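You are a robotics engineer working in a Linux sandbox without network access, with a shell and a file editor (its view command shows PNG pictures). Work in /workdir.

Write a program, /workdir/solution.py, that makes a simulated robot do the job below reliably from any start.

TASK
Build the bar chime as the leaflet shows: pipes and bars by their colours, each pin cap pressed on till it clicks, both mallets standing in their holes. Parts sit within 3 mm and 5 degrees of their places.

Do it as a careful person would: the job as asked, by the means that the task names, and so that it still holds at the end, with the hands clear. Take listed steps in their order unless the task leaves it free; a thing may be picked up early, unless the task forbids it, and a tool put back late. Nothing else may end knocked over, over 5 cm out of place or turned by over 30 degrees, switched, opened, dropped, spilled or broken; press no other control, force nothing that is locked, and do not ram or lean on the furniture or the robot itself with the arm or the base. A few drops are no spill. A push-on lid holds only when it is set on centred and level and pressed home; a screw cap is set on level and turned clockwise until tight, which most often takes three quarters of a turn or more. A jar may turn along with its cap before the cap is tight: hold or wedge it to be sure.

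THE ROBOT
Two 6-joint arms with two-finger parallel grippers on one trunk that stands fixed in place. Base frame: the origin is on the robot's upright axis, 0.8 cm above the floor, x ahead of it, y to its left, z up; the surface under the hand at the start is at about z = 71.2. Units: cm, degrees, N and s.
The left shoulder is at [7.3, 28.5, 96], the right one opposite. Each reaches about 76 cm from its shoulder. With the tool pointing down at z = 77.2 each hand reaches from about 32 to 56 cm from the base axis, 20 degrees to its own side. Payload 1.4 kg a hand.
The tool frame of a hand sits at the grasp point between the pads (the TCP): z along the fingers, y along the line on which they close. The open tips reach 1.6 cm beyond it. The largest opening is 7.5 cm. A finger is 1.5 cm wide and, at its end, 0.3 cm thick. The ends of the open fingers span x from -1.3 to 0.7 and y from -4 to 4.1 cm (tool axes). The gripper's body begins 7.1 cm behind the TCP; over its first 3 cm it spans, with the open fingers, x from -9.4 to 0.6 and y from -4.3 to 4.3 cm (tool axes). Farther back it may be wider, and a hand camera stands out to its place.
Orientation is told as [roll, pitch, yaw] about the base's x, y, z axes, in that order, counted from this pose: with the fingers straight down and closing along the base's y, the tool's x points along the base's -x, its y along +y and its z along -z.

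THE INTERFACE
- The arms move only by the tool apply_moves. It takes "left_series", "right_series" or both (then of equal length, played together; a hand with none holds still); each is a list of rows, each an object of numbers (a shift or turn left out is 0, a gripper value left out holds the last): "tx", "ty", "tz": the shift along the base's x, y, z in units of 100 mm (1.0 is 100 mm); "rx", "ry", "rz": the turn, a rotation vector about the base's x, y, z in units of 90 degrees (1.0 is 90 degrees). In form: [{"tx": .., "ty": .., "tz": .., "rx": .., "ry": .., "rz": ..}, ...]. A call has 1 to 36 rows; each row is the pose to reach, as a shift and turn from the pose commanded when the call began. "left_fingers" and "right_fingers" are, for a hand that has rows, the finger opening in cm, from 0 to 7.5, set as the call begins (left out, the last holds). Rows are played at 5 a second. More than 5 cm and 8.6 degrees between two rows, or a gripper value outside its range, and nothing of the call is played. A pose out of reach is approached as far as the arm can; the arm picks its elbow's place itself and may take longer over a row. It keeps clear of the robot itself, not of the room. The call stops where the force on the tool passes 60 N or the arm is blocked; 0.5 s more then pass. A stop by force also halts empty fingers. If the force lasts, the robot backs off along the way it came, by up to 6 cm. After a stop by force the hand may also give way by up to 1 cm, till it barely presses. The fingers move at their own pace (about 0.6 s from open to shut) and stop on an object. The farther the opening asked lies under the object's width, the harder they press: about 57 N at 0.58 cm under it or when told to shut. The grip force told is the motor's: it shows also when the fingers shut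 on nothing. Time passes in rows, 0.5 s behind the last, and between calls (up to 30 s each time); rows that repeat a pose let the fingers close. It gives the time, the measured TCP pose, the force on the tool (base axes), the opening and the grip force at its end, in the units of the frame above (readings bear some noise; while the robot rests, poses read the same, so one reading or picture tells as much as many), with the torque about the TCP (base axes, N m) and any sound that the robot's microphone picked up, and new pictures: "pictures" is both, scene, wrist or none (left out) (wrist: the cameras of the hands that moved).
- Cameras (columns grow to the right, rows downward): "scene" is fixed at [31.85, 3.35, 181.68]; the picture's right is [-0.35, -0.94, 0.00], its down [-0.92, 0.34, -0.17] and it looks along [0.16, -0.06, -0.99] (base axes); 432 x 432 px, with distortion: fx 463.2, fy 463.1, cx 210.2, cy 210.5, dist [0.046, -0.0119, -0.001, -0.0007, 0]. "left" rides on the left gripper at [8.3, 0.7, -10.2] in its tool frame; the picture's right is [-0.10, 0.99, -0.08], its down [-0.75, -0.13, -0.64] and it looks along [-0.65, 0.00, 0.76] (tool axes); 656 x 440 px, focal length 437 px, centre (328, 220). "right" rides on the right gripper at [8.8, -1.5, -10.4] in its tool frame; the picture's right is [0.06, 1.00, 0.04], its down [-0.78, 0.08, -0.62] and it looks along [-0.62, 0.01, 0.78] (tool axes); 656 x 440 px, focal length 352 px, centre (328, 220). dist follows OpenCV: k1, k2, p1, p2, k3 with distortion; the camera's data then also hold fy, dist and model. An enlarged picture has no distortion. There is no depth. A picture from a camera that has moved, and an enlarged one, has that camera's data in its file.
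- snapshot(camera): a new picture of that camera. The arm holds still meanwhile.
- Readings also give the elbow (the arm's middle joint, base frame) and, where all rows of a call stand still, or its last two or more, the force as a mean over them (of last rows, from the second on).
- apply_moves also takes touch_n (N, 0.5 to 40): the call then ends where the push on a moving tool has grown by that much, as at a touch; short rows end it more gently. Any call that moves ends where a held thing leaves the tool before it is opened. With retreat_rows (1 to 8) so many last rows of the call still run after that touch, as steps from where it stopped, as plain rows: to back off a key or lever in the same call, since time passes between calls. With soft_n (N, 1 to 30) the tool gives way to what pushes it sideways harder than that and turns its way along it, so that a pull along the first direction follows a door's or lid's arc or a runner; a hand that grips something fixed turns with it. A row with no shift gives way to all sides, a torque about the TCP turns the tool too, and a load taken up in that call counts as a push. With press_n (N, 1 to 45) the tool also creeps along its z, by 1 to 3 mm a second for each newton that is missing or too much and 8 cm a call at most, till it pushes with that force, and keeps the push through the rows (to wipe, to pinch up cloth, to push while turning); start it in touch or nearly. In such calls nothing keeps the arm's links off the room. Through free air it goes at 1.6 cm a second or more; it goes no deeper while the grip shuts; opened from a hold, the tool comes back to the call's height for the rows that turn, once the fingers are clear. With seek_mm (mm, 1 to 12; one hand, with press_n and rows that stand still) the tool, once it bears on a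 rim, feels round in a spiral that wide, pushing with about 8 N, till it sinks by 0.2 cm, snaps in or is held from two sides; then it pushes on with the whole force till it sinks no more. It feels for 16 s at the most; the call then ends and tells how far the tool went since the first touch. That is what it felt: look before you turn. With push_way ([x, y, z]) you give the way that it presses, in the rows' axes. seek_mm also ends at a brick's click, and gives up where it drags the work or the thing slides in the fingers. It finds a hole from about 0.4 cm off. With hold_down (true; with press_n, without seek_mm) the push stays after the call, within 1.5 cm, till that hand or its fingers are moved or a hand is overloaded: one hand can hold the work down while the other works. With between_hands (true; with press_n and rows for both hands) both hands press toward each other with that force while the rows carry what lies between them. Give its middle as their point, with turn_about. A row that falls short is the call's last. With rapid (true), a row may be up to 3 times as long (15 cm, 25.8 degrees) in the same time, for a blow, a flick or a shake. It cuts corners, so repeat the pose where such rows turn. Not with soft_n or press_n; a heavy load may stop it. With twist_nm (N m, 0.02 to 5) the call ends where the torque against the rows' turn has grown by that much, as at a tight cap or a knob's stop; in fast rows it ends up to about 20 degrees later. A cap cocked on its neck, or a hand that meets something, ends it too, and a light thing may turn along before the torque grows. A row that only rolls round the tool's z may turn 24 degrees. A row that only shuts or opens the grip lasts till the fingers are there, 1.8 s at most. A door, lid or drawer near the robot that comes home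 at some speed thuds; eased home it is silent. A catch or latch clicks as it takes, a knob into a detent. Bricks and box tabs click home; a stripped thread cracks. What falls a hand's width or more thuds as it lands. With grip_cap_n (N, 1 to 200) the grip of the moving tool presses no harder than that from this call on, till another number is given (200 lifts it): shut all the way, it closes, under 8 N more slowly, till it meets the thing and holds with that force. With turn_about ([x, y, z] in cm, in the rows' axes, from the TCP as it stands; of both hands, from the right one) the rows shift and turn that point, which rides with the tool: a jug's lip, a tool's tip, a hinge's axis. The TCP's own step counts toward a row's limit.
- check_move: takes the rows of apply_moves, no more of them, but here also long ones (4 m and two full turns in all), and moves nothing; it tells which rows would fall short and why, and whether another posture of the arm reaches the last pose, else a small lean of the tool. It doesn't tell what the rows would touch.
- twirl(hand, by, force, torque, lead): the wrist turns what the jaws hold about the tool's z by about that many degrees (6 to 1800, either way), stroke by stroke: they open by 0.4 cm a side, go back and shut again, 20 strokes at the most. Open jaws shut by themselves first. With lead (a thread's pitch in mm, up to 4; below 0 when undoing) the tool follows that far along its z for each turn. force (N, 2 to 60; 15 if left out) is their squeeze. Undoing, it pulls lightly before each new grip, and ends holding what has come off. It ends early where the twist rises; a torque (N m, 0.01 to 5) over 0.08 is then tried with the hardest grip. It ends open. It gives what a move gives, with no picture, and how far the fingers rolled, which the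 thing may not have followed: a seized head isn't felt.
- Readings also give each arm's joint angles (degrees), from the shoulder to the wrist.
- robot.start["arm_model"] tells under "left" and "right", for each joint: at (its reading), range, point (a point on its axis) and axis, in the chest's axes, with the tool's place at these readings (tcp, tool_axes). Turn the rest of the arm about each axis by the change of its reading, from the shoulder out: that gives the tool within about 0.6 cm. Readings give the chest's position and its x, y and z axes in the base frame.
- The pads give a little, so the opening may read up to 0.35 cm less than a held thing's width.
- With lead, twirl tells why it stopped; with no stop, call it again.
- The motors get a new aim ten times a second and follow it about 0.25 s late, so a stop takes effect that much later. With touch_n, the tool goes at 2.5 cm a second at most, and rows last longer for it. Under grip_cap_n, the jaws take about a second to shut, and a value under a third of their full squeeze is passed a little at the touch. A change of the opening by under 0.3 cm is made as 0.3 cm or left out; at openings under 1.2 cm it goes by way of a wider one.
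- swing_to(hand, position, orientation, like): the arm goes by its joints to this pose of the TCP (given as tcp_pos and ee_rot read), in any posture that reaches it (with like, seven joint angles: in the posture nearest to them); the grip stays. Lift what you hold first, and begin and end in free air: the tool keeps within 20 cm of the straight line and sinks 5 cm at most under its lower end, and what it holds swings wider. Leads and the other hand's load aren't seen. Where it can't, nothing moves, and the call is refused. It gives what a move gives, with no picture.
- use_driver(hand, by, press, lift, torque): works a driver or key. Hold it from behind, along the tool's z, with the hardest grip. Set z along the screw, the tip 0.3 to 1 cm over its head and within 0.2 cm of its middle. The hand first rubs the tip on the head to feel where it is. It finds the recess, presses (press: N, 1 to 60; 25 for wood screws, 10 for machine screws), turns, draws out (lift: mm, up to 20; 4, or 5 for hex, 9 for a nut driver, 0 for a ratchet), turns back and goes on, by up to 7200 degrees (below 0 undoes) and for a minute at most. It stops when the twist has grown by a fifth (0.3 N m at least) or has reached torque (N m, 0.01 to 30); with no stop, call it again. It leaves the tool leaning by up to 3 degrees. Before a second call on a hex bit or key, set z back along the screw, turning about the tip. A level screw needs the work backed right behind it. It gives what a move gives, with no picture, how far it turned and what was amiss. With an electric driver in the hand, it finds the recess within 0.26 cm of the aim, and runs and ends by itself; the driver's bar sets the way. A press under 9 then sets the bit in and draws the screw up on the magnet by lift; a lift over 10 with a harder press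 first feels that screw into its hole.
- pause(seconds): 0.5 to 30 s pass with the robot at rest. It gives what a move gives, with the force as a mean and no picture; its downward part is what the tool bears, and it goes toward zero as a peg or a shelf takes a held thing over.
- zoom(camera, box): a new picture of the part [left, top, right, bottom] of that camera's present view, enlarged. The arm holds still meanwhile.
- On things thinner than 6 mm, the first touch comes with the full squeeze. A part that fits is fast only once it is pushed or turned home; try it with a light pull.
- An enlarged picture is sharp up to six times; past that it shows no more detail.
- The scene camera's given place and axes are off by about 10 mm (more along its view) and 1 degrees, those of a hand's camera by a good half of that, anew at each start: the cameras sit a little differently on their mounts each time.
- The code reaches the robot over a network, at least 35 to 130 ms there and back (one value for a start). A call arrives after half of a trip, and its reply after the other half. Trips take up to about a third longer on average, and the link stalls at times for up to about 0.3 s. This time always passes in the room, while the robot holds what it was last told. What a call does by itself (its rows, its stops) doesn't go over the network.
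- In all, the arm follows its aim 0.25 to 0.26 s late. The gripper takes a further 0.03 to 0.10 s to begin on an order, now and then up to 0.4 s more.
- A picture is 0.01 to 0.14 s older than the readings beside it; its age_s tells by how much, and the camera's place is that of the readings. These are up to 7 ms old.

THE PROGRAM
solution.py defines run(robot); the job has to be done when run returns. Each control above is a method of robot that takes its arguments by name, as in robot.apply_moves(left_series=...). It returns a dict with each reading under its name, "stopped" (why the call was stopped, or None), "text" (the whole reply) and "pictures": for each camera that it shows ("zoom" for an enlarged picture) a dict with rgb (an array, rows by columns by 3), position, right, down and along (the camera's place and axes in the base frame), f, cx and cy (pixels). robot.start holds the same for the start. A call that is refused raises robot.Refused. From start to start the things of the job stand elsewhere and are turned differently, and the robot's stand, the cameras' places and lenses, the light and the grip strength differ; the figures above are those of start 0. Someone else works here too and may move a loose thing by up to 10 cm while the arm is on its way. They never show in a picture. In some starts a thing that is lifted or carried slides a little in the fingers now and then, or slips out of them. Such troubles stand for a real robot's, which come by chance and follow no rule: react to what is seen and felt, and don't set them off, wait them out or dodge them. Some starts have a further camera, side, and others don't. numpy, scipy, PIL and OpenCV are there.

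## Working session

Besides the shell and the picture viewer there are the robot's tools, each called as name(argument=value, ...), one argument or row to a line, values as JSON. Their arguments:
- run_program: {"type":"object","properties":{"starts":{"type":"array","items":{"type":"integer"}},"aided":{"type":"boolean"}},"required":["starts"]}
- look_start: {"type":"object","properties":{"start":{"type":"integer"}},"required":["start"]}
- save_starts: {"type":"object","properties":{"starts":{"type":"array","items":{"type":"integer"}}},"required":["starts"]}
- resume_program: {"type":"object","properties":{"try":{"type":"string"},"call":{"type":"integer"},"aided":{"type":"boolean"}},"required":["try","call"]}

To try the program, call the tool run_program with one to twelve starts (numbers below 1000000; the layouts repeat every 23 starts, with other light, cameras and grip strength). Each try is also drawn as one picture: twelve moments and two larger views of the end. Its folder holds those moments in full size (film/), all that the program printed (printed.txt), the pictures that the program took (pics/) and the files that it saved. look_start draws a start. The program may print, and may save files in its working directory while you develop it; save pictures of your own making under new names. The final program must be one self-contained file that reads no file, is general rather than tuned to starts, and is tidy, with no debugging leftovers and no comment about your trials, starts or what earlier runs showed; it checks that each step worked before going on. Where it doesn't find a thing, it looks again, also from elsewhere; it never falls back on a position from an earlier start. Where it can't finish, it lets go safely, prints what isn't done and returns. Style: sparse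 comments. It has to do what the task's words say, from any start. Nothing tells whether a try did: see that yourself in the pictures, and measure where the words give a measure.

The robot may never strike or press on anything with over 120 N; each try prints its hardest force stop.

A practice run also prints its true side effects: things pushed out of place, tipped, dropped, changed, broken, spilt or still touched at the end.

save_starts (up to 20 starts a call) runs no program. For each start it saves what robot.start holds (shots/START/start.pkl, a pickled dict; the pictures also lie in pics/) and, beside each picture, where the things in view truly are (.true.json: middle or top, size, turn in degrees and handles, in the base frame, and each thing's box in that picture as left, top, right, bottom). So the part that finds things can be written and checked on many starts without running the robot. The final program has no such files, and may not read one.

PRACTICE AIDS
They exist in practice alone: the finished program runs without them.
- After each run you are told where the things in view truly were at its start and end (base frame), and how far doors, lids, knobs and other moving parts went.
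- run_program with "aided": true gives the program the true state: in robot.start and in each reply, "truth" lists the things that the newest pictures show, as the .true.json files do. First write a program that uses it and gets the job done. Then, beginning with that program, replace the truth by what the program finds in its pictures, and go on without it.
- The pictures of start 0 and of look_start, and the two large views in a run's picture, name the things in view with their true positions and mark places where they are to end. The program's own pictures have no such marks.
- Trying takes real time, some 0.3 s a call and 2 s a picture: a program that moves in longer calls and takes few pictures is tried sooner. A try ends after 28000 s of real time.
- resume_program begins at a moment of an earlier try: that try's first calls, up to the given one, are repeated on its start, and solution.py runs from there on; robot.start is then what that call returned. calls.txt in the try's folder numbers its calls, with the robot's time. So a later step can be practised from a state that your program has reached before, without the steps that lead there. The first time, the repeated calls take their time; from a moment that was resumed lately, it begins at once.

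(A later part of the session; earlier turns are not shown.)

```bash
cd /workdir && cat src/1_vis.py src/2_kit.py
```

```text
import functools
import itertools
from collections import namedtuple

import cv2
import numpy as np
from scipy.linalg import block_diag
from scipy.optimize import least_squares
from scipy.sparse.csgraph import dijkstra
from scipy.spatial import ConvexHull
from scipy.spatial.distance import cdist
from scipy.spatial.transform import Rotation

UP = np.array([0.0, 0.0, 1.0])
BACKDROP = (170, 170, 175)
DIM = 12.0


# ---------------------------------------------------------------- geometry

def unit(v):
    v = np.asarray(v, float)
    return v / np.maximum(np.linalg.norm(v, axis=-1, keepdims=True), 1e-12)


def pose(p=(0, 0, 0), R=None):
    T = np.eye(4)
    T[:3, 3] = p
    if R is not None:
        T[:3, :3] = R
    return T


def turn(rotvec_deg):
    return Rotation.from_rotvec(np.array(rotvec_deg, float), degrees=True).as_matrix()


def rotvec(R):
    return Rotation.from_matrix(np.array(R[:3, :3])).as_rotvec(degrees=True)


def inv(T):
    return pose(-T[:3, :3].T @ T[:3, 3], T[:3, :3].T)


def carry(T, points):
    return np.asarray(points, float) @ T[:3, :3].T + T[:3, 3]


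def nudged(T, step):
    """T shifted by step[:3] (cm) and turned about its own origin by step[3:] (degrees)."""
    return pose(T[:3, 3] + step[:3], turn(step[3:]) @ T[:3, :3])


def offset(A, B):
    """The step that nudges B onto A."""
    return np.r_[A[:3, 3] - B[:3, 3], rotvec(A[:3, :3] @ B[:3, :3].T)]


def raised(T, height):
    lifted = T.copy()
    lifted[..., 2, 3] += height
    return lifted


def swing(a, b):
    """The smallest turn (a rotation vector in degrees) from direction a to direction b."""
    axis = np.cross(a, b)
    return unit(axis + [1e-9, 0, 0]) * np.degrees(np.arctan2(np.linalg.norm(axis), np.dot(a, b)))


def spun(T, angle):
    return T @ pose(R=turn((0, 0, angle)))


# ---------------------------------------------------------------- pictures

class View:
    """A picture with its camera; T is the camera's pose (right, down, along)."""

    def __init__(self, picture):
        self.rgb = np.asarray(picture["rgb"], np.float32)
        u, _, v = np.linalg.svd(np.array([picture[k] for k in ("right", "down", "along")], float).T)
        self.told = pose(picture["position"], u @ v)
        self.T = self.told
        self.f = float(picture["f"])
        self.centre = np.array([picture["cx"], picture["cy"]], float) - 0.5
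        self.size = np.array(self.rgb.shape[1::-1])
        self.tint = 0j
        if picture.get("dist") is not None:
            lens = np.array([[self.f, 0, self.centre[0]], [0, self.f, self.centre[1]], [0, 0, 1]])
            raw = lens.copy()
            raw[1, 1] = picture.get("fy", self.f)
            self.rgb = cv2.undistort(self.rgb, raw, np.array(picture["dist"], float), None, lens)

    def project(self, points):
        q = (np.asarray(points, float) - self.T[:3, 3]) @ self.T[:3, :3]
        return q[..., :2] / np.maximum(q[..., 2:], 1e-3) * self.f + self.centre

    def rays(self, pixels):
        x = (np.asarray(pixels, float) - self.centre) / self.f
        return unit(np.concatenate([x, np.ones_like(x[..., :1])], -1) @ self.T[:3, :3].T)

    def on_level(self, pixels, z):
        d = self.rays(pixels)
        return self.T[:3, 3] + d * (z - self.T[2, 3]) / d[..., 2:]

    def inside(self, pixels, margin=3):
        return ((pixels > margin) & (pixels < self.size - 1 - margin)).all(-1)

    def slope(self, corner, cells, shrink):
        """The direction of the colour change in a shrunk window of the picture (3 along x, 3 along y)."""
        window = cv2.warpAffine(self.rgb, np.c_[np.eye(2), -corner], tuple(cells * shrink),
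                                flags=cv2.INTER_NEAREST, borderMode=cv2.BORDER_REPLICATE)
        small = np.log(cv2.GaussianBlur(cv2.resize(window, tuple(cells), interpolation=cv2.INTER_AREA), (0, 0), 0.8) + DIM)
        g = np.concatenate([cv2.Sobel(small, -1, 1, 0), cv2.Sobel(small, -1, 0, 1)], 2) / 8
        return g / (np.linalg.norm(g, axis=2, keepdims=True) + 0.04)

    def scale(self, point):
        """Pixels per cm at this point."""
        return self.f / max((point - self.T[:3, 3]) @ self.T[:3, 2], 1.0)

    def sample(self, pixels):
        grid = np.asarray(pixels, np.float32)
        flat = grid.reshape(len(grid), -1, 2)
        out = cv2.remap(self.rgb, flat[..., 0], flat[..., 1], cv2.INTER_LINEAR, borderMode=cv2.BORDER_REPLICATE)
        return out.reshape(grid.shape[:-1] + (3,))

    def sharpen(self, tiles):
        """Enlarges the picture and lays enlarged tiles into it, matched to its colours."""
        gain = tiles[0].f / self.f
        coarse = cv2.resize(self.rgb, None, fx=gain, fy=gain, interpolation=cv2.INTER_LINEAR)
        self.rgb, self.f, self.centre = coarse.copy(), tiles[0].f, (self.centre + 0.5) * gain - 0.5
        self.size = np.array(coarse.shape[1::-1])
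        for tile in tiles:
            k = self.f / tile.f
            laid = cv2.warpAffine(np.dstack([tile.rgb, np.ones_like(tile.rgb[..., 0])]),
                                  np.c_[k * np.eye(2), self.centre - k * tile.centre], tuple(self.size))
            covered = laid[..., 3] > 0.99
            fine = laid[covered, :3]
            self.rgb[covered] = fine * (np.median(coarse[covered], 0) + 1) / (np.median(fine, 0) + 1)


def chroma(rgb):
    """Colour without brightness, as a complex number whose angle is the hue."""
    return np.log(np.asarray(rgb, np.float32) + DIM) @ (np.exp(2j * np.pi * np.arange(3) / 3) / 1.225)


# ---------------------------------------------------------------- shapes

class Solid:
    """A convex shape in its body's axes, held as planes for ray casting."""

    rounding = 0.0

    def __init__(self, corners, colour, drawn=True):
        self.corners = np.asarray(corners, float)
        self.colour = np.array(colour, float)
        self.drawn = drawn
        self.planes = np.unique(ConvexHull(self.corners).equations.round(6), axis=0)
        self.middle = (self.corners.min(0) + self.corners.max(0)) / 2
        self.half = self.corners.max(0) - self.middle
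        self.radius = np.linalg.norm(self.corners - self.middle, axis=1).max()

    def faces(self, eye, points):
        """Which points of its surface are not hidden by the shape itself."""
        front = self.planes[self.planes[:, :3] @ eye + self.planes[:, 3] > 0]
        return (points @ front[:, :3].T + front[:, 3] > -0.04).any(1)

    def hit(self, eye, rays):
        """Distance along each ray (inf where it misses) and the normal there."""
        slope = rays @ self.planes[:, :3].T
        slope[np.abs(slope) < 1e-9] = 1e-9
        t = -(self.planes[:, :3] @ eye + self.planes[:, 3]) / slope
        entry = np.where(slope < 0, t, -np.inf)
        near, far = entry.max(1), np.where(slope > 0, t, np.inf).min(1)
        return np.where((near < far) & (near > 0), near, np.inf), self.planes[entry.argmax(1), :3]


def line_samples(a, b, step):
    n = int(np.clip(np.linalg.norm(b - a) / step, 1, 40))
    return a + np.outer((np.arange(n) + 0.5) / n, b - a), np.tile(unit(b - a), (n, 1))


def ring_samples(centre, u, v, step):
    n = int(np.clip(2 * np.pi * np.linalg.norm(u) / step, 10, 60))
    a = np.arange(n)[:, None] * 2 * np.pi / n
    return centre + np.cos(a) * u + np.sin(a) * v, unit(np.cos(a) * v - np.sin(a) * u)


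class Block(Solid):
    """A six-sided shape, its corners ordered by x, then y, then z."""

    def outline(self, eye, step):
        return [line_samples(self.corners[i], self.corners[i | bit], step)
                for i in range(8) for bit in (1, 2, 4) if not i & bit]


class Box(Block):
    def __init__(self, x, y, length, width, bottom, top, colour, drawn=True):
        super().__init__([(x + i * length / 2, y + j * width / 2, z)
                          for i in (-1, 1) for j in (-1, 1) for z in (bottom, top)], colour, drawn)


class Round(Solid):
    """An upright cylinder or cone stump; a very flat one stands for a hole or a mark."""

    def __init__(self, x, y, radius, bottom, top, colour, top_radius=None, drawn=True):
        self.ends = [(np.array([x, y, bottom]), radius), (np.array([x, y, top]), top_radius or radius)]
        self.rounding = radius
        a = np.arange(24) * np.pi / 12
        ring = np.c_[np.cos(a), np.sin(a), 0 * a]
        super().__init__(np.vstack([c + r * ring for c, r in self.ends]), colour, drawn)

    def outline(self, eye, step):
        (low, r0), (high, r1) = self.ends
        rings = [ring_samples(c, np.array([r, 0, 0]), np.array([0, r, 0]), step) for c, r in self.ends]
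        if high[2] - low[2] < 0.04:
            return rings[1:]
        e = eye - low
        ratio = (r0 + (r1 - r0) * e[2] / (high[2] - low[2])) / max(np.hypot(e[0], e[1]), 1e-6)
        if abs(ratio) < 1:
            for side in (-1, 1):
                a = np.arctan2(e[1], e[0]) + side * np.arccos(ratio)
                out = np.array([np.cos(a), np.sin(a), 0])
                rings.append(line_samples(low + r0 * out, high + r1 * out, step))
        return rings


class Ball:
    drawn = True

    def __init__(self, z, radius, colour):
        self.middle, self.radius, self.colour = np.array([0, 0, z]), radius, np.array(colour, float)
        self.half, self.rounding = np.full(3, radius), radius

    def faces(self, eye, points):
        return np.ones(len(points), bool)

    def hit(self, eye, rays):
        along = rays @ (self.middle - eye)
        gap = along ** 2 - np.sum((self.middle - eye) ** 2) + self.radius ** 2
        t = along - np.sqrt(np.maximum(gap, 0))
        return np.where((gap > 0) & (t > 0), t, np.inf), unit(eye + t[:, None] * rays - self.middle)

    def outline(self, eye, step):
        d = eye - self.middle
        k = min(self.radius ** 2 / (d @ d), 0.99)
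        u = unit(np.cross(d, [0.3, 0.9, 0.1])) * self.radius * np.sqrt(1 - k)
        return [ring_samples(self.middle + k * d, u, np.cross(unit(d), u), step)]


class Body:
    def __init__(self, solids, T=None):
        self.solids, self.T = solids, T
        self.low = np.min([s.middle - s.half for s in solids], axis=0)
        self.high = np.max([s.middle + s.half for s in solids], axis=0)

    def gaps(self, centres, radii, most):
        """How far each of these spheres stays from the body, counted up to most."""
        local = carry(inv(self.T), centres.reshape(-1, 3))
        radii = np.broadcast_to(radii, centres.shape[:-1]).ravel()
        gaps, near = np.full(len(local), float(most)), np.arange(len(local))
        for k in (2, 1, 0):
            along = local[near, k]
            near = near[np.maximum(self.low[k] - along, along - self.high[k]) < radii[near] + most]
        local, radii = local[near], radii[near]
        for solid in self.solids if len(near) else ():
            if solid.half[2] > 0.02:
                x, y, z = (np.abs(local - solid.middle) - solid.half).T
                level = beyond(x + solid.rounding, y + solid.rounding) - solid.rounding
                gaps[near] = np.minimum(gaps[near], beyond(level, z) - radii)
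        return gaps.reshape(centres.shape[:-1])


def beyond(a, b):
    """The signed distance from a corner, given the distances from its two sides."""
    return np.where((a > 0) & (b > 0), np.sqrt(a * a + b * b), np.maximum(a, b))


def cast(view, pixels, bodies):
    """What each pixel shows: distance, id of the solid and its rough colour."""
    rays = view.rays(pixels)
    depth, owner = np.full(len(rays), np.inf), np.zeros(len(rays), np.int64)
    colour = np.tile(np.array(BACKDROP, float), (len(rays), 1))
    for body in bodies:
        eye, local = carry(inv(body.T), view.T[:3, 3]), rays @ body.T[:3, :3]
        for solid in body.solids:
            d = solid.middle - eye
            near = np.flatnonzero(d @ d - (local @ d) ** 2 < solid.radius ** 2)
            if len(near):
                t, normal = solid.hit(eye, local[near])
                first = t < depth[near]
                k = near[first]
                depth[k], owner[k] = t[first], id(solid)
                colour[k] = np.outer(0.55 + 0.45 * np.maximum(normal[first] @ body.T[2, :3], 0), solid.colour)
    return depth, owner, colour


class Edges:
    """The visible edge points of one body in one view, with the colour step expected across each."""

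    def __init__(self, view, body, others, spacing=5.0, limit=900):
        self.view, self.body = view, body
        eye = carry(inv(body.T), view.T[:3, 3])
        points, tangents, owner = [], [], []
        for solid in body.solids:
            if solid.drawn:
                p, t = map(np.vstack, zip(*solid.outline(eye, spacing * np.linalg.norm(solid.middle - eye) / view.f)))
                front = solid.faces(eye, p)
                points.append(p[front])
                tangents.append(t[front])
                owner.append(np.full(front.sum(), id(solid)))
        self.points, self.tangents, self.owner = np.vstack(points), np.vstack(tangents), np.concatenate(owner)
        self.keep(view.inside(self.pixels()))
        pixels, normals = self.pixels(), self.normals()
        bodies = [body] + [b for b in others if b is not body]
        n = len(pixels)
        depth, owner, colour = cast(view, np.vstack([pixels - 1.6 * normals, pixels + 1.6 * normals]), bodies)
        depth, owner, colour = depth.reshape(2, n), owner.reshape(2, n), colour.reshape(2, n, 3)
        distance = np.linalg.norm(self.points - eye, axis=1)
        slack = 0.05 + 7 * distance / view.f
        step = np.log(colour[1] + DIM) - np.log(colour[0] + DIM)
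        own = owner == self.owner
        size = np.linalg.norm(step, axis=1)
        grey = (owner[0] != owner[1]) & (size < 1.5) & (abs(chroma(colour)) < 0.12).all(0)
        chosen = np.flatnonzero(own.any(0) & (own | (depth > distance - slack)).all(0) & (grey | (size > 0.1)))
        chosen = chosen[np.linspace(0, len(chosen) - 1, min(limit, len(chosen))).astype(int)]
        self.keep(chosen)
        self.step, self.grey = unit(step[chosen]), grey[chosen]

    def keep(self, which):
        self.points, self.tangents, self.owner = self.points[which], self.tangents[which], self.owner[which]

    def pixels(self):
        return self.view.project(carry(self.body.T, self.points))

    def normals(self):
        ahead = self.view.project(carry(self.body.T, self.points + 0.01 * self.tangents)) - self.pixels()
        return unit(ahead[:, ::-1] * [1, -1])

    def match(self, reach):
        """Looks along each normal for the edge; sets normal, found (pixels) and weight (0 where none)."""
        pixels, self.normal = self.pixels(), self.normals()
        self.found, self.weight = pixels, np.zeros(len(pixels))
        if not len(pixels):
            return
        k = np.arange(-int(reach) - 3, int(reach) + 4)
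        grid = pixels[:, None] + k[:, None] * self.normal[:, None]
        side = (self.normal[:, ::-1] * [1, -1])[:, None]
        profile = sum(self.view.sample(grid + s * side) for s in (-2, -1, 0, 1, 2)) / 5
        slope = (profile[:, 3:-1] - profile[:, 1:-3]) + 0.5 * (profile[:, 4:] - profile[:, :-4])
        step = np.log(profile[:, 4:] + DIM) - np.log(profile[:, :-4] + DIM)
        size, contrast = np.linalg.norm(slope, axis=2), np.linalg.norm(step, axis=2)
        agree = np.einsum("nkc,nc->nk", unit(step), self.step)
        agree[self.grey] = np.maximum(agree[self.grey], 0.6)  # grey on grey may be lighter or darker
        score = (contrast / (contrast + 0.15) * np.clip((agree + 0.1) / 0.8, 0, 1) * (contrast > 0.07))[:, 1:-1]
        a, b, c = size[:, :-2], size[:, 1:-1], size[:, 2:]
        score = score * ((b >= a) & (b > c))
        best = (score * np.exp(-0.7 * (k[3:-3] / reach) ** 2)).argmax(1)
        row = np.arange(len(best))
        a, b, c = a[row, best], b[row, best], c[row, best]
        shift = k[3:-3][best] + np.clip(0.5 * (c - a) / np.maximum(2 * b - a - c, 1e-6), -0.5, 0.5)
        self.found, self.weight = pixels + shift[:, None] * self.normal, score[row, best]

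    def errors(self):
        return np.sum((self.pixels() - self.found) * self.normal, axis=1)

    def support(self, within=1.5):
        return float(np.mean((self.weight > 0.25) & (np.abs(self.errors()) < within))) if len(self.points) else 0.0

    def gradients(self):
        """The points in the base frame, and how each one's error changes as it moves."""
        points, view = carry(self.body.T, self.points), self.view
        q = (points - view.T[:3, 3]) @ view.T[:3, :3]
        g = np.c_[self.normal, -np.sum(self.normal * q[:, :2], axis=1) / q[:, 2]] * view.f / q[:, 2:]
        return points, g @ view.T[:3, :3].T

    def best_shift(self, reach, shrink):
        """The picture shift (pixels) at which the edges agree best with the picture, and how well."""
        n = int(np.ceil(reach / shrink))
        pixels, normals = self.pixels(), self.normals()
        shown = self.view.inside(pixels, 0)
        if not shown.any():
            return np.zeros(2), 0.0
        wanted = np.c_[normals[:, :1] * self.step, normals[:, 1:] * self.step].astype(np.float32)[shown]
        corner = np.floor(pixels[shown].min(0)) - (n + 2) * shrink
        cells = ((pixels[shown] - corner + 0.5) // shrink).astype(int)
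        slope = self.view.slope(corner, cells.max(0) + n + 3, shrink)
        score = np.zeros((2 * n + 1, 2 * n + 1), np.float32)
        for (x, y), w in zip(cells, wanted):
            score += np.maximum(slope[y - n:y + n + 1, x - n:x + n + 1] @ w, 0) ** 2
        y, x = np.unravel_index(score.argmax(), score.shape) if score.any() else (n, n)
        return shrink * np.array([x - n, y - n], float), float(score.max()) / len(pixels)


def support(edge_sets):
    """The share of the expected edge points that the pictures bear out, and their number."""
    count = sum(len(e.points) for e in edge_sets)
    return sum(e.support() * len(e.points) for e in edge_sets) / max(count, 1), count


class Unknown:
    """A pose to be fitted, shared by some bodies or views; spread is its covariance beforehand."""

    def __init__(self, things, spread):
        self.things, self.prior, self.firmness = things, things[0].T, np.linalg.inv(spread)

    @property
    def T(self):
        return self.things[0].T

    def put(self, T):
        for thing in self.things:
            thing.T = T

    def effect(self, edges, points, slopes):
        sign = (edges.body in self.things) - (edges.view in self.things)
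        return sign * np.c_[slopes, np.radians(np.cross(points - self.T[:3, 3], slopes))]


def refine(unknowns, make_edges, reaches):
    """Moves bodies and views till the edges fit; gives the last edges and the covariance."""
    firmness = block_diag(*[u.firmness for u in unknowns])
    for reach in reaches:
        edge_sets = make_edges()
        for edges in edge_sets:
            edges.match(reach)
        for _ in range(3):
            H, g = firmness, firmness @ np.concatenate([offset(u.T, u.prior) for u in unknowns])
            for edges in edge_sets:
                points, slopes = edges.gradients()
                J, e = np.hstack([u.effect(edges, points, slopes) for u in unknowns]), edges.errors()
                w = edges.weight / (1 + (e / (0.4 + reach / 4)) ** 2) / (0.5 + reach / 4) ** 2
                H, g = H + J.T @ (J * w[:, None]), g + J.T @ (w * e)
            for u, step in zip(unknowns, np.linalg.solve(H, -g).reshape(-1, 6)):
                u.put(nudged(u.T, step))
    return edge_sets, np.linalg.inv(H)


def loose(shift, angle):
    """A pose covariance from standard deviations in cm and degrees."""
    return np.diag(np.r_[np.ones(3) * shift, np.ones(3) * angle] ** 2)


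def aim_roughly(view, body, others, reach, turns=(0,), zooms=(0,)):
    """Turns the view's camera so that the body falls about where the picture shows it."""
    edges, start = Edges(view, body, others, limit=300), view.T
    if len(edges.points) < 20:
        return
    distance = np.linalg.norm(carry(body.T, edges.points).mean(0) - start[:3, 3])
    tries = []
    for angle in turns:
        for zoom in zooms:
            view.T = nudged(start, np.r_[start[:3, 2] * zoom * distance, start[:3, 2] * angle])
            shift, score = edges.best_shift(reach, 3)
            middle = edges.pixels().mean(0)
            tries.append((score, nudged(view.T, np.r_[0, 0, 0, swing(view.rays(middle + shift), view.rays(middle))])))
    view.T = max(tries, key=lambda t: t[0])[1]


# ---------------------------------------------------------------- the kit (cm, at scale 1)

COLOURS = ("red", "orange", "yellow", "green", "blue", "purple")
PAINT = ((200, 52, 42), (235, 120, 45), (230, 200, 55), (60, 150, 70), (55, 80, 180), (130, 60, 175))
VIVID = (0.45, 0.55, 0.45, 0.3, 0.22, 0.2)
WOOD, BROWN, STEEL, FELT = (225, 180, 135), (165, 85, 65), (150, 150, 155), (105, 130, 110)
WHITE, SHADE, BLACK = (235, 230, 230), (45, 40, 35), (30, 30, 30)

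FRAME_SIZE = (12.96, 29.32, 7.79)
WALL, PITCH, PAD_TOP, NEAR_PIN, FAR_PIN = 2.283, 4.1, 1.476, 1.83, 1.24
PIN_X = (5.259, 4.968, 4.680, 4.316, 4.054, 3.736)
MALLET_HOLE = (4.935, 13.535)
MAT, RAIL, STAND = 1.33, 0.89, 2.87
STANDS = ((-0.96, -23.84), (-0.96, -32.41))
PIPE_HEIGHTS = (7.33, 6.47, 5.71, 4.76, 4.18, 3.43)
BAR_LENGTHS = (19.03, 18.01, 16.95, 15.61, 14.67, 13.52)
ROUGH_DECK_Z = 80.6
CELL = 0.125


def frame_solids(s):
    """The frame about the middle of its deck: x towards the mallet holes, y towards red."""
    width, length, height = np.array(FRAME_SIZE) * s
    solids = [Box(0, 0, width, length - 2 * WALL * s, -0.74 * s, 0, WOOD)]
    for side in (1, -1):
        solids.append(Box(0, side * (length - WALL * s) / 2, width, WALL * s, -height, 0, BROWN))
        solids.append(Round(MALLET_HOLE[0] * s, side * MALLET_HOLE[1] * s, 0.435 * s, -0.01, 0.005, SHADE))
    for i, paint in enumerate(PAINT):
        y, top = (2.5 - i) * PITCH * s, PAD_TOP * s
        solids.append(Round(0, y, 1.2 * s, -0.01, 0.005, SHADE))
        for x, pin in ((-PIN_X[i] * s, NEAR_PIN * s), (PIN_X[i] * s, FAR_PIN * s)):
            solids += [Box(x, y, 1.1 * s, 2.44 * s, 0, 1.319 * s, BROWN),
                       Box(x, y, 1.1 * s, 2.44 * s, 1.319 * s, top, paint),
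                       Round(x, y, 0.227 * s, top, top + pin - 0.12 * s, STEEL)]
    return solids


def board_solids(s):
    """The mat that holds the frame, with its cleats, rails and stands, in the frame's axes."""
    z = -FRAME_SIZE[2] * s
    strips = [(x, 28.44, 0.9, 20.96, RAIL) for x in (-8.57, -18.11)]
    for side in (1, -1):
        strips += [(-16.68, side * 4.77, 9.08, 0.9, RAIL), (side * 7.01, 0, 0.89, 23.43, 0.71),
                   (0, side * 15.23, 8.98, 0.89, 0.71)]
    return ([Box(-7.81 * s, 0, 30.87 * s, 81.99 * s, z - MAT * s, z, FELT)]
            + [Box(x * s, y * s, a * s, b * s, z, z + h * s, WOOD) for x, y, a, b, h in strips]
            + [Round(x * s, y * s, 1.29 * s, z, z + STAND * s, WOOD) for x, y in STANDS])


def room_solids(s):
    """The table, and the space kept free for the leaflet and the side walls, in the frame's axes."""
    z = -(FRAME_SIZE[2] + MAT) * s
    return ([Box(0, 0, 200, 300, z - 20, z, BACKDROP, False), Box(35, 0, 30, 70, z, z + 45, WHITE, False)]
            + [Box(0, y, 300, 40, z, z + 100, BACKDROP, False) for y in (-81, 81)])


def find_frame(view):
    """The frame's rough pose: a drawing of it from above is matched against the flattened picture."""
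    cell = 0.3
    xs, ys = np.meshgrid(np.arange(-24, 25) * cell, np.arange(-51, 52) * cell, indexing="ij")
    above = View(dict(rgb=np.zeros((1, 1, 3)), position=(0, 0, 500), right=(1, 0, 0), down=(0, -1, 0),
                      along=(0, 0, -1), f=500, cx=0, cy=0))
    drawn = [Body(frame_solids(1) + [Box(0, 0, 40, 40, -9, -8, FELT)], pose())]
    pattern = cast(above, above.project(np.c_[xs.ravel(), ys.ravel(), 0 * xs.ravel()]), drawn)[2]

    def tints(rgb):
        light = np.log(cv2.GaussianBlur(rgb.astype(np.float32), (0, 0), 0.8) + DIM)
        return light - 0.6 * light.mean(2, keepdims=True)

    pattern = tints(pattern.reshape(xs.shape + (3,)))
    steps = np.arange(-190, 191) * cell
    grid = np.stack(np.meshgrid(steps, steps, [0], indexing="ij"), -1)[:, :, 0]
    tries = []
    for yaw in range(-180, 180, 4):
        T = pose((50, 5, ROUGH_DECK_Z), turn((0, 0, yaw)))
        score = cv2.matchTemplate(tints(view.sample(view.project(carry(T, grid)))), pattern, cv2.TM_CCOEFF_NORMED)
        i, j = np.unravel_index(score.argmax(), score.shape)
        tries.append((score[i, j], T @ pose(grid[i + 24, j + 51])))
    return max(tries, key=lambda t: t[0])


def beads(bottom, top, radius):
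    """Spheres (x, y, z, radius) along the z axis."""
    return [(0, 0, z, radius) for z in np.linspace(bottom, top, int((top - bottom) / 0.8) + 2)]


class Part(Body):
    """A loose part about the point by which it is gripped; its z is up when it sits in its place.

    width: between the fingers; length: from the origin down to its lower end; bite: how far beyond the TCP
    the origin is held; seat: its place in the frame's axes; entry: how far it sinks from the first touch to there;
    rests: the ways it can lie, each with the origin's height; spins: the turns about z that change nothing.
    """

    spins = range(0, 360, 15)
    shifts = (0,)
    tilts = (-45, -35, -25, -12, 0, 10, 18, 25, 32, 39, 45, 52, 60, 70, 90, 125, 140)
    colour = None
    drop = 0.0
    reach, fits = 0.9, 4

    def __init__(self, name, solids, spheres):
        super().__init__(solids)
        self.name, self.spheres, self.done = name, np.array(spheres), False
        choices = list(itertools.product(self.tilts, self.shifts, self.bites))
        self.grips = np.array([pose((shift, 0, 0), facing(0, tilt)) @ pose((0, 0, -bite))
                               for tilt, shift, bite in choices])
        self.grip_costs = np.array([min(abs(tilt - 15) / 32, 1.8) ** 2 + abs(shift) / 6 + 8 * (bite - self.bites[0])
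                                    for tilt, shift, bite in choices])

    def painted(self, tints):
        """Which of these chroma values are those of this part's paint."""
        off = np.abs(np.angle(tints[..., None] / chroma(PAINT)))
        return (off.argmin(-1) == self.colour) & (off[..., self.colour] < 0.5) & (abs(tints) > VIVID[self.colour])


def lying(lean, height, step):
    return [(turn((0, 0, yaw)) @ turn((0, lean, 0)), height) for yaw in range(0, 360, step)]


class Pipe(Part):
    bites = (0.8,)
    drop = 0.6

    def __init__(self, i, s):
        half, self.length, self.width = 0.55 * s, (PIPE_HEIGHTS[i] - 0.55) * s, 2.76 * s
        solids = [Round(0, 0, 1.14 * s, -self.length, -half, (95, 100, 95)),
                  Round(0, 0, 1.39 * s, -half, half, PAINT[i])]
        for z in (half, -self.length):
            solids += [Round(0, 0, 1.145 * s, z - 0.005, z + 0.005, WHITE),
                       Round(0, 0, s, z - 0.01, z + 0.01, (80, 80, 85))]
        super().__init__(COLOURS[i] + " pipe", solids, beads(1.1 - self.length, -0.5, 1.4 * s))
        self.colour, self.seat, self.entry = i, pose((0, (2.5 - i) * PITCH * s, half)), self.length - half
        self.rests = [(np.eye(3), self.length), (turn((180, 0, 0)), half)] + lying(90 - 14 / self.entry, 1.42 * s, 15)
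        self.set_downs = self.rests[:1] + self.rests[2::4]


class Bar(Part):
    bites = (1.1, 1.35)
    reach, fits = 4, 2
    spins = (0, 180)
    shifts = (0, -2, 2, -3.5, 3.5)
    tilts = (-25, -12, 0, 10, 18, 25, 32, 39)

    def __init__(self, i, s):
        self.length, self.width, self.span = 0.38 * s, 2.465 * s, BAR_LENGTHS[i] * s
        solids = [Box(0, 0, self.span, self.width, -self.length, self.length, PAINT[i])]
        solids += [Round(x * PIN_X[i] * s, 0, 0.36 * s, self.length - 0.005, self.length + 0.005, SHADE)
                   for x in (1, -1)]
        spheres = [(x * (self.span / 2 - 0.3), y * s, 0, self.length)
                   for x in np.linspace(-1, 1, 19) for y in (-0.9, 0, 0.9)]
        super().__init__(COLOURS[i] + " bar", solids, spheres)
        self.colour, self.entry = i, NEAR_PIN * s
        self.seat = pose((0, (2.5 - i) * PITCH * s, PAD_TOP * s + self.length))
        self.rests = lying(0, self.length, 4)[:45]
        self.set_downs = self.rests[::9]


class Cap(Part):
    bites = (1.15, 1.4)
    reach, fits = 0.5, 9

    def __init__(self, s):
        self.length, self.width = 0.9 * s, 1.335 * s
        solids = [Round(0, 0, 0.668 * s, -self.length, 0.21 * s, WHITE),
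                  Round(0, 0, 0.668 * s, 0.21 * s, 0.435 * s, WHITE, 0.482 * s),
                  Round(0, 0, 0.24 * s, -self.length - 0.005, -self.length + 0.005, SHADE)]
        super().__init__("pin cap", solids, [(0, 0, -0.23 * s, 0.7 * s)])
        self.seat, self.entry = None, (NEAR_PIN - 0.76) * s
        self.rests = [(np.eye(3), self.length), (turn((180, 0, 0)), 0.435 * s)] + lying(90, 0.668 * s, 20)
        self.set_downs = self.rests[:1] + self.rests[2::3]


class Mallet(Part):
    bites = (0.5, 0.85)
    tilts = (-25, -12, 0, 10, 20, 30, 40, 50, 60, 70, 80, 90)

    def __init__(self, s):
        self.length, self.width = 16.1 * s, 2.17 * s
        solids = [Round(0, 0, 0.37 * s, -self.length, -1.02 * s, (215, 160, 105)), Ball(0, 1.08 * s, BLACK)]
        super().__init__("mallet", solids, beads(0.4 - self.length, -1, 0.45 * s) + [(0, 0, 0, 1.08 * s)])
        self.seat, self.entry = None, STAND * s
        self.rests = lying(87.5, 1.08 * s, 4)
        self.set_downs = self.rests[::15]

    def leans(self, upright):
        """The ways it may lean in a socket."""
        foot = pose((0, 0, -self.length))
        return [upright @ foot @ pose(R=turn((x, y, 0))) @ inv(foot)
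                for x in np.linspace(-3, 3, 5) for y in np.linspace(-3, 3, 5)]
```

```bash
cd /workdir && cat src/3_arm.py src/4_bench.py
```

```text
# ---------------------------------------------------------------- the arms

DOWN = np.diag([-1.0, 1.0, -1.0])
SHOULDER, UPPER_ARM, FOREARM, WRIST, HAND = 2.0, 26.4, (24.5, 6.0), 7.4, (16.63, 4.4)
FOLDED = (-26, 109, 72, 90, 0)
SHAKE = np.array([0.6, 0.5, -1.0, 1.0, 1.0, 1.0])
SAG = np.array([[0, 0.43, 0, 0, 0, 0], [0, 0.26, 0.45, 0, 0, 0], [0, 0.08, 0.15, 0.6, 0, 0]])
# Sections of a finger: z, its front and back edge (x), its inner and outer face (y).
FINGER = np.array([(1.6, 0.68, -0.53, 0, 0.28), (-1.06, 0.685, -2.69, 0.047, 0.747),
                   (-5, 0.725, -6.56, 0.378, 2.365), (-7.1, 0.7, -9.4, 0.4, 3)])


class Trouble(Exception):
    """A step did not work; the job looks at things again."""


def facing(yaw, tilt):
    """Tool axes with the fingers leaning by tilt from straight down towards the heading yaw."""
    return turn((0, 0, yaw)) @ turn((0, -tilt, 0)) @ DOWN


def hand_solids(width):
    solids = [Box(-4.2, 0, 10.4, 9, -20, -7, BLACK, False)]
    for side in (1, -1):
        for piece in (FINGER[:2], FINGER[1:3]):
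            corners = [[(front, inner, z), (front, outer, z), (back, inner, z), (back, inner + 0.3, z)]
                       for z, front, back, inner, outer in piece]
            solids.append(Block((np.stack(corners, 1).reshape(8, 3) + [0, width / 2, 0]) * [1, side, 1], BLACK))
        solids.append(Box(-4, side * (width / 2 + 1.8), 10, 3.6, -8, -4.8, BLACK, False))
    return solids


def finger_spheres():
    spheres = []
    for z in (1.47, 1.1, 0.65, 0.1, -0.6, -1.4, -2.4, -3.7, -5.6):
        front, back, inner, outer = (np.interp(-z, -FINGER[:, 0], column) for column in FINGER.T[1:])
        r = (outer - inner) / 2
        count = int((front - back - 2 * r) / max(0.45, 2 * r)) + 2
        spheres += [(x, inner + r, z, r) for x in np.linspace(front - r, back + r, count)]
    return np.array(spheres)


FINGER_SPHERES = finger_spheres()
PALM_SPHERES = ([(x, y, -9, 2.7) for x in (-1.2, -4.4, -7.6) for y in (-3, 0, 3)]
                + [(-4.4, 0, -13, 4.5), (-4.4, 0, -17, 4.5)])


def sag(q):
    """Degrees by which the links hang beyond what the motors read."""
    return np.sin(np.radians(np.cumsum(q[..., 1:4], -1))) @ SAG


class Arm:
    """One arm. Poses are true ones, corrected by the joint zeros, unless they are called read."""

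    def __init__(self, robot, side):
        self.robot, self.side, self.sign = robot, side, 1 if side == "left" else -1
        model = robot.start["arm_model"][side]
        self.base = np.array([*model["point"][0][:2], model["point"][1][2]]) + robot.start["chest position"]
        self.limits = np.delete(np.array(model["range"], float), 2, axis=0)
        self.zero = np.zeros(6)
        self.note(robot.start)
        self.aim = self.read
        self.mount = inv(self.read) @ View(robot.start["pictures"][side]).told
        self.load, self.hold = None, None

    def note(self, reply):
        self.reply = reply
        axes = Rotation.from_euler("xyz", reply[self.side + "_ee_rot"], degrees=True).as_matrix() @ DOWN
        self.read = pose(reply[self.side + "_tcp_pos"], axes)
        self.width = reply[self.side + "_width"]

    def forward(self, q):
        """Tool poses for joint angles; any leading shape."""
        q = np.radians(np.asarray(q, float))
        heading, pitch = -self.sign * q[..., 0], q[..., 1] + q[..., 2] - np.pi / 2
        angles = np.stack([heading, pitch + q[..., 3], self.sign * (q[..., 4] - np.pi / 2)], -1).reshape(-1, 3)
        roll = np.c_[-self.sign * q[..., 5].ravel(), np.full(len(angles), np.pi / 2)]
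        R = (Rotation.from_euler("ZYZ", angles) * Rotation.from_euler("XY", roll)).as_matrix()
        out = (SHOULDER + UPPER_ARM * np.sin(q[..., 1]) + FOREARM[0] * np.cos(pitch) + FOREARM[1] * np.sin(pitch)
               + WRIST * np.cos(pitch + q[..., 3]))
        up = (UPPER_ARM * np.cos(q[..., 1]) - FOREARM[0] * np.sin(pitch) + FOREARM[1] * np.cos(pitch)
              - WRIST * np.sin(pitch + q[..., 3]))
        T = np.zeros(q.shape[:-1] + (4, 4))
        T[..., :3, :3], T[..., 3, 3] = R.reshape(q.shape[:-1] + (3, 3)), 1
        T[..., :3, 3] = (self.base + np.stack([out * np.cos(heading), out * np.sin(heading), up], -1)
                         + HAND[0] * T[..., :3, 2] + HAND[1] * T[..., :3, 0])
        return T

    def inverse(self, T):
        """Joint angles for tool poses; beyond the reach, those of the stretched arm."""
        x, z = T[..., :3, 0], T[..., :3, 2]
        w = T[..., :3, 3] - HAND[0] * z - HAND[1] * x - self.base
        ahead = unit(w * [1, 1, 0])
        pitch = np.arctan2(-z[..., 2], np.sum(z * ahead, -1))
        swing = np.arcsin(np.clip(np.sum(z * np.cross(UP, ahead), -1), -1, 1))
        out, up = np.sum(w * ahead, -1) - SHOULDER - WRIST * np.cos(pitch), w[..., 2] + WRIST * np.sin(pitch)
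        a, b, d = UPPER_ARM, np.hypot(*FOREARM), np.hypot(out, up)
        lift = np.pi / 2 - np.arctan2(up, out) - np.arccos(np.clip((a * a + d * d - b * b) / (2 * a * d), -1, 1))
        elbow = np.arccos(np.clip((d * d - a * a - b * b) / (2 * a * b), -1, 1)) + np.arctan2(*FOREARM[::-1])
        under = -(ahead * np.sin(pitch)[..., None] + UP * np.cos(pitch)[..., None])
        roll = np.arctan2(np.sum(np.cross(under, x) * z, -1), np.sum(under * x, -1))
        return np.degrees(np.stack([-self.sign * np.arctan2(w[..., 1], w[..., 0]), lift, elbow,
                                    pitch - lift - elbow + np.pi / 2, np.pi / 2 + self.sign * swing,
                                    -self.sign * roll], -1))

    def joints(self, T):
        q = self.inverse(T) - self.zero
        return q - sag(q)

    def leeway(self, T):
        """Degrees left to the nearest joint stop or to a nearly stretched elbow."""
        q = self.joints(T)
        return np.minimum(np.minimum(q - self.limits[:, 0], self.limits[:, 1] - q).min(-1), (q[..., 2] - 30) / 3)

    def true(self, read):
        q = self.inverse(read)
        return self.forward(q + self.zero + sag(q))

    @property
    def T(self):
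        return self.true(self.read)

    def hand(self):
        return Body(hand_solids(self.width), self.T)

    def spheres(self, T, width, loaded=True):
        """Centres and radii of spheres that cover the arm, with its load, at the tool poses T."""
        finger = FINGER_SPHERES + [0, width / 2, 0, 0]
        local = [finger, finger * [1, -1, 1, 1], PALM_SPHERES,
                 np.linspace((1.5, 0, -10.5, 1.2), (*self.mount[:3, 3], 1.9), 4)]
        if loaded and self.load:
            local.append(np.c_[carry(self.hold, self.load.spheres[:, :3]), self.load.spheres[:, 3]])
        local = np.vstack(local)
        q = np.radians(self.inverse(T))[..., None]
        ahead = np.cos(q[..., 0, :]) * [1, 0, 0] - np.sin(q[..., 0, :]) * [0, self.sign, 0]
        lift, slant = q[..., 1, :], q[..., 1, :] + q[..., 2, :] - np.arctan2(*FOREARM[::-1])
        elbow = self.base + SHOULDER * ahead + UPPER_ARM * (np.sin(lift) * ahead + np.cos(lift) * UP)
        wrist = elbow + np.hypot(*FOREARM) * (np.sin(slant) * ahead + np.cos(slant) * UP)
        knuckle = q[..., 1:4, :].sum(-2) - 0.55
        motor = wrist + 8.7 * (np.sin(knuckle) * ahead + np.cos(knuckle) * UP)
        centres = [T[..., None, :3, 3] + local[:, :3] @ T[..., :3, :3].swapaxes(-1, -2),
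                   np.linspace(elbow, wrist, 6, axis=-2), motor[..., None, :]]
        return np.concatenate(centres, -2), np.r_[local[:, 3], [5.0] * 7]

    def play(self, reads, fingers=None, **options):
        """Plays poses as rows; gives the reason if a call was stopped."""
        if fingers is not None:
            options[self.side + "_fingers"] = float(np.clip(fingers, 0, 7.5))
        for first in range(0, len(reads), 36):
            batch = reads[first:first + 36]
            rows = [dict(zip(("tx", "ty", "tz", "rx", "ry", "rz"),
                             map(float, offset(T, self.aim) / [10, 10, 10, 90, 90, 90]))) for T in batch]
            self.note(self.robot.apply_moves(**{self.side + "_series": rows}, **options))
            self.aim = batch[-1]
            if self.reply["stopped"] or "out of reach" in self.reply["text"]:
                self.aim = self.read
                return self.reply["stopped"] or "out of reach"
        return None

    def rows(self, q, pace):
        """Read poses along a dense list of joint angles, at most pace (cm) apart, easing in and out."""
        T = self.forward(q)
        turned = Rotation.from_matrix(T[1:, :3, :3] @ T[:-1, :3, :3].transpose(0, 2, 1)).magnitude()
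        shifted = np.linalg.norm(np.diff(T[:, :3, 3], axis=0), axis=1)
        along = np.r_[0, np.cumsum(np.maximum(shifted, np.degrees(turned) / 2.1) / pace + 1e-9)]
        n = int(along[-1]) + 3
        speeds = np.minimum(1, np.minimum(np.arange(1, n + 1), np.arange(n, 0, -1)) / 2.5)
        marks = np.cumsum(speeds) / speeds.sum() * along[-1]
        return list(self.forward(np.stack([np.interp(marks, along, column) for column in q.T], -1)))

    def sweep(self, A, B, pace=3.5):
        """Rows from A to B with all joints turning evenly."""
        return self.rows(np.linspace(self.joints(A), self.joints(B), 30), pace)

    def line(self, A, B, pace=1.0):
        """Rows along the straight line from A to B."""
        return self.rows(self.joints(np.array([nudged(A, k * offset(B, A)) for k in np.linspace(0, 1, 12)])), pace)

    def shaken(self, T, size=1.0):
        """A fading shake about T, which lets the joints come to rest in the middle of their friction."""
        return list(self.forward([self.joints(T) + (-1) ** (k // 2) * (1 - (k // 2) / 6) * size * SHAKE
                                  for k in range(14)]))

    def run(self, rows, fingers=None, **options):
        """Plays rows that nothing should stop."""
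        stopped = self.play(rows, fingers, **options)
        if stopped:
            raise Trouble(f"{self.side} arm: {stopped}")

    def fingers(self, width, **options):
        self.run([self.aim] * 3, width, **options)

    def glide(self, T, pace=1.0):
        self.run(self.line(self.true(self.aim), T, pace))

    def dip(self, T, start, end, point=(0, 0, 0)):
        """Settles at the height start over T and sinks slowly to end; gives how far point lagged after each."""
        above, lags = raised(T, start), []
        for rows in (self.line(self.true(self.aim), above, 0.7) + self.shaken(above),
                     self.line(above, raised(T, end), 0.3)):
            self.run(rows)
            lags.append(carry(self.read, point) - carry(self.aim, point))
        return lags

    def fold(self):
        """Draws the arm in over its own base."""
        above = raised(self.T, max(104 - self.T[2, 3], 0))
        above = above if self.leeway(above) > 0 else self.T
        folded = self.forward([min(self.inverse(above)[0], 30), *FOLDED])
        self.run(self.sweep(self.T, above) + self.sweep(above, folded))


# ---------------------------------------------------------------- what lies where

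def hinged(spread, lever):
    """A pose covariance given about a pivot, moved to the point that lies at lever from it."""
    A = np.eye(6)
    A[:3, 3:] = np.radians(np.cross(np.eye(3), lever)).T
    return A @ spread @ A.T


class Bench:
    """The frame, its surroundings and the parts, as far as they have been seen."""

    def __init__(self, T, s):
        self.T, self.s = T, s
        self.frame, self.board, self.room = (Body(f(s), T) for f in (frame_solids, board_solids, room_solids))
        self.trunk = Body([Box(3, 0, 24, 82, 83.5, 90, BLACK), Round(-4, 0, 4, 90, 160, BLACK)], pose())
        self.deck_z, self.mat_z = T[2, 3], T[2, 3] - FRAME_SIZE[2] * s
        self.pipes, self.bars = [Pipe(i, s) for i in range(6)], [Bar(i, s) for i in range(6)]
        self.caps, self.mallets = [Cap(s) for _ in range(6)], [Mallet(s) for _ in range(2)]
        self.parts = self.pipes + self.bars + self.caps + self.mallets
        cap, mallet = self.caps[0], self.mallets[0]
        self.pins = [bar.seat @ pose((-x * s, 0, bar.length + cap.length)) for bar, x in zip(self.bars, PIN_X)]
        self.holes = [pose((MALLET_HOLE[0] * s, side * MALLET_HOLE[1] * s, mallet.length - mallet.entry))
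                      for side in (1, -1)]
        self.stands = [pose((x * s, y * s, mallet.length - FRAME_SIZE[2] * s)) for x, y in STANDS]
        self.unseen = [Body([Box(-14, 0, 46, 90, -9, 1, FELT, False), Box(-1, -28, 5, 15, -9, 10.5, FELT, False)], T)]

    def area(self):
        """Points all over the part of the table where things may lie."""
        return carry(self.T, [(x, y, -8) for x in range(-34, 15, 2) for y in range(-48, 49, 2)])

    def bodies(self, but=None):
        return [self.frame, self.board, self.room, self.trunk] + [
            p for p in self.parts if p.T is not None and p is not but]

    def gaps(self, centres, radii, but=None, most=2.0):
        """For sets of spheres, the least gap to each body."""
        return np.stack([b.gaps(centres, radii, most).min(-1) for b in self.bodies(but) + self.unseen], -1)

    def rise(self, part):
        """How far the part is lifted straight up from where it is."""
        if isinstance(part, Mallet) and part.T[2, 2] > 0.9 or part.T[2, 3] > self.deck_z:
            return max(part.entry + 1.5, RISE)
        return RISE

    def off_mat(self, points):
        """How far points lie outside the mat's outline; below 0 inside."""
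        mat = self.board.solids[0]
        return (np.abs(carry(inv(self.T), points) - mat.middle) - mat.half)[..., :2].max(-1)

    def resting(self, view, part, pixel, rests):
        """The poses in which a part whose origin shows at this pixel may lie."""
        fitted = [self.frame] + [bar for bar in self.bars if bar.done]
        under = view.T[2, 3] + view.rays(pixel)[2] * cast(view, pixel[None], fitted)[0][0]
        poses = []
        for R, height in rests:
            off = self.off_mat(view.on_level(pixel, self.mat_z + height))
            if under > self.deck_z - 0.1:
                levels = [under]
            elif isinstance(part, Bar):
                levels = [self.mat_z + 0.6]
            else:
                levels = [self.mat_z] * int(off < 0.5) + [self.mat_z - MAT * self.s] * int(off > -0.5)
            poses += [pose(view.on_level(pixel, level + height), R) for level in levels]
        return poses

    def doubt(self, part, T):
        """How far a resting part may be from a guessed pose."""
        if isinstance(part, Bar):
            return loose(0.5, 4)
        if isinstance(part, Mallet) and T[2, 2] > 0.9:
            return hinged(loose(0.15, 3), T[:3, 2] * part.length)
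        return loose((0.5, 0.5, 0.15), (0.5, 0.5, 10))

    def best_fit(self, view, part, guesses, reach, hands=()):
        """Fits the likeliest of some guessed poses, each within reach (cm); gives merit and pose, or None."""
        known, others, ranked, fits = part.T, self.bodies(part) + list(hands), [], []
        for part.T in guesses:
            scale = view.scale(part.T[:3, 3])
            edges = Edges(view, part, hands, spacing=3, limit=100)
            shift, score = edges.best_shift(reach * scale, 1 + int(max(reach, 0.6) * scale / 16))
            moved = view.on_level(view.project(part.T[:3, 3]) + shift, part.T[2, 3])
            ranked.append((score + 0.3 * abs(part.T[2, 2]), pose(moved, part.T[:3, :3])))
        for _, part.T in sorted(ranked, key=lambda r: -r[0])[:part.fits]:
            edge_sets, _ = refine([Unknown([part], self.doubt(part, part.T))],
                                  lambda: [Edges(view, part, others, spacing=3)], (6, 3, 2))
            share, count = support(edge_sets)
            if count > 15 and share > 0.45 and self.plausible(part, part.T):
                if isinstance(part, Cap):
                    fits.append((likeness(view, part, others) - 0.72, part.T))
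                elif self.coloured(view, part, others):
                    fits.append(((share - 0.55) * count, part.T))
        part.T = known
        return max((f for f in fits if f[0] > 0), key=lambda f: f[0], default=None)

    def plausible(self, part, T):
        spheres = part.spheres[-5:] if isinstance(part, Mallet) else part.spheres
        return self.gaps(carry(T, spheres[:, :3]), spheres[:, 3], part).min() > -0.8

    def coloured(self, view, part, others):
        """Whether the picture has the part's paint where it should."""
        if part.colour is None:
            return True
        solid = next(s for s in part.solids if tuple(s.colour) == PAINT[part.colour])
        box = view.project(carry(part.T, solid.corners))
        pixels = np.stack(np.meshgrid(*np.linspace(box.min(0), box.max(0), 25).T), -1).reshape(-1, 2)
        pixels = pixels[view.inside(pixels) & (cast(view, pixels, [part] + others)[1] == id(solid))]
        return len(pixels) > 0 and part.painted(chroma(view.sample(pixels)) - view.tint).mean() > 0.35

    def search(self, view, hands=()):
        """Looks for the parts whose places aren't known."""
        xs, ys = np.meshgrid(np.arange(-36, 21, CELL), np.arange(-56, 56, CELL), indexing="ij")
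        grid = carry(self.T, np.stack([xs, ys, np.full_like(xs, self.mat_z + 1 - self.deck_z)], -1))
        pixels = view.project(grid)
        flat = view.sample(pixels)
        some = pixels[::12, ::12].reshape(-1, 2)
        table = some[view.inside(some) & (cast(view, some, self.bodies() + list(hands))[1] == id(self.room.solids[0]))]
        if len(table) > 30:
            view.tint = chroma(np.median(view.sample(table), axis=0))
        for mallet in self.mallets:
            for socket in self.stands + self.holes:
                found = mallet.T is None and self.best_fit(view, mallet, mallet.leans(self.T @ socket), 0.2, hands)
                if found:
                    mallet.T = found[1]
        tints = chroma(flat) - view.tint
        for kind in [[p] for p in self.bars + self.pipes] + [self.mallets, self.caps]:
            missing = [p for p in kind if p.T is None]
            if missing:
                part = missing[0]
                spots = pixels[blobs(flat, part) if part.colour is None else patches(tints, part)]
                self.assign(view, missing, spots[view.inside(spots)], hands)

    def assign(self, view, missing, pixels, hands):
        """Gives missing parts of one kind the best poses that fit at these pixels."""
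        part = missing[0]
        _, owners, colours = cast(view, pixels, self.bodies() + list(hands))
        if part.colour is None:
            grounds = [self.room, self.board, self.frame] + self.bars
            pixels = pixels[np.isin(owners, [id(body.solids[0]) for body in grounds])][:2 * len(missing) + 6]
        elif isinstance(part, Pipe):
            pixels = pixels[~part.painted(chroma(colours)) | (abs(chroma(colours)) < 0.9 * abs(chroma(PAINT[part.colour])))]
        fits = [self.best_fit(view, part, self.resting(view, part, pixel, part.rests), part.reach, hands)
                for pixel in pixels]
        for _, T in sorted(filter(None, fits), key=lambda f: -f[0]):
            if missing and self.plausible(missing[-1], T):
                missing.pop().T = T


def patches(tints, part):
    """The cells of a flattened picture at the middles of the largest patches of the part's paint."""
    mask = cv2.morphologyEx(part.painted(tints).astype(np.uint8), cv2.MORPH_CLOSE, np.ones((5, 5)))
    _, _, stats, middles = cv2.connectedComponentsWithStats(mask)
    area, extent = stats[1:, 4] * CELL ** 2, stats[1:, 2:4].max(1) * CELL
    area = area * (area > 8 if isinstance(part, Bar) else extent < 6)
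    chosen = [k for k in np.argsort(-area)[:7] if area[k] > 0.4]
    return tuple(middles[1:][chosen, ::-1].astype(int).T)


def blobs(flat, part):
    """The cells with a pale (cap) or dark (mallet head) round spot, the clearest first."""
    light = np.log(flat.mean(2) + DIM)
    if isinstance(part, Cap):
        light = np.maximum(light, np.percentile(light, 70) - 0.8)
    else:
        light = -light
    size = part.width / CELL
    blob = cv2.GaussianBlur(light, (0, 0), 0.25 * size) - cv2.GaussianBlur(light, (0, 0), 0.5 * size)
    xx, yy, xy = (cv2.Sobel(blob, -1, *order, ksize=5) for order in ((2, 0), (0, 2), (1, 1)))
    peaks = ((blob == cv2.dilate(blob, np.ones((11, 11)))) & (blob > (0.012 if isinstance(part, Cap) else 0.12))
             & (xx * yy - xy ** 2 > 0.15 * (xx + yy) ** 2))
    return tuple(np.argwhere(peaks)[np.argsort(-blob[peaks])].T)


def likeness(view, part, others):
    """The share of the brightness pattern round a small part that a shaded drawing of it explains."""
    middle, n = carry(part.T, (part.low + part.high) / 2), 48
    steps = np.linspace(-1, 1, n) * 0.9 * part.width * view.scale(middle)
    pixels = view.project(middle) + np.stack(np.meshgrid(steps, steps), -1)
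    _, owner, colour = cast(view, pixels.reshape(-1, 2), [part] + others)
    own = np.isin(owner, [id(s) for s in part.solids]).reshape(n, n).astype(float)
    drawn = np.log(colour.mean(1) + DIM).reshape(n, n)
    x, y = np.meshgrid(steps, steps)
    layers = [own, own * drawn, (1 - own) * drawn, (1 - own) * cv2.GaussianBlur(own, (0, 0), n / 8), 1 - own, x, y,
              np.log(view.sample(pixels).mean(2) + DIM)]
    columns = np.stack([cv2.GaussianBlur(layer, (0, 0), 1.2).ravel() for layer in layers], 1)
    weights = np.linalg.lstsq(columns[:, :-1], columns[:, -1], rcond=None)[0]
    return (weights[1] > 0) * (1 - np.var(columns[:, :-1] @ weights - columns[:, -1]) / (np.var(columns[:, -1]) + 1e-9))
```

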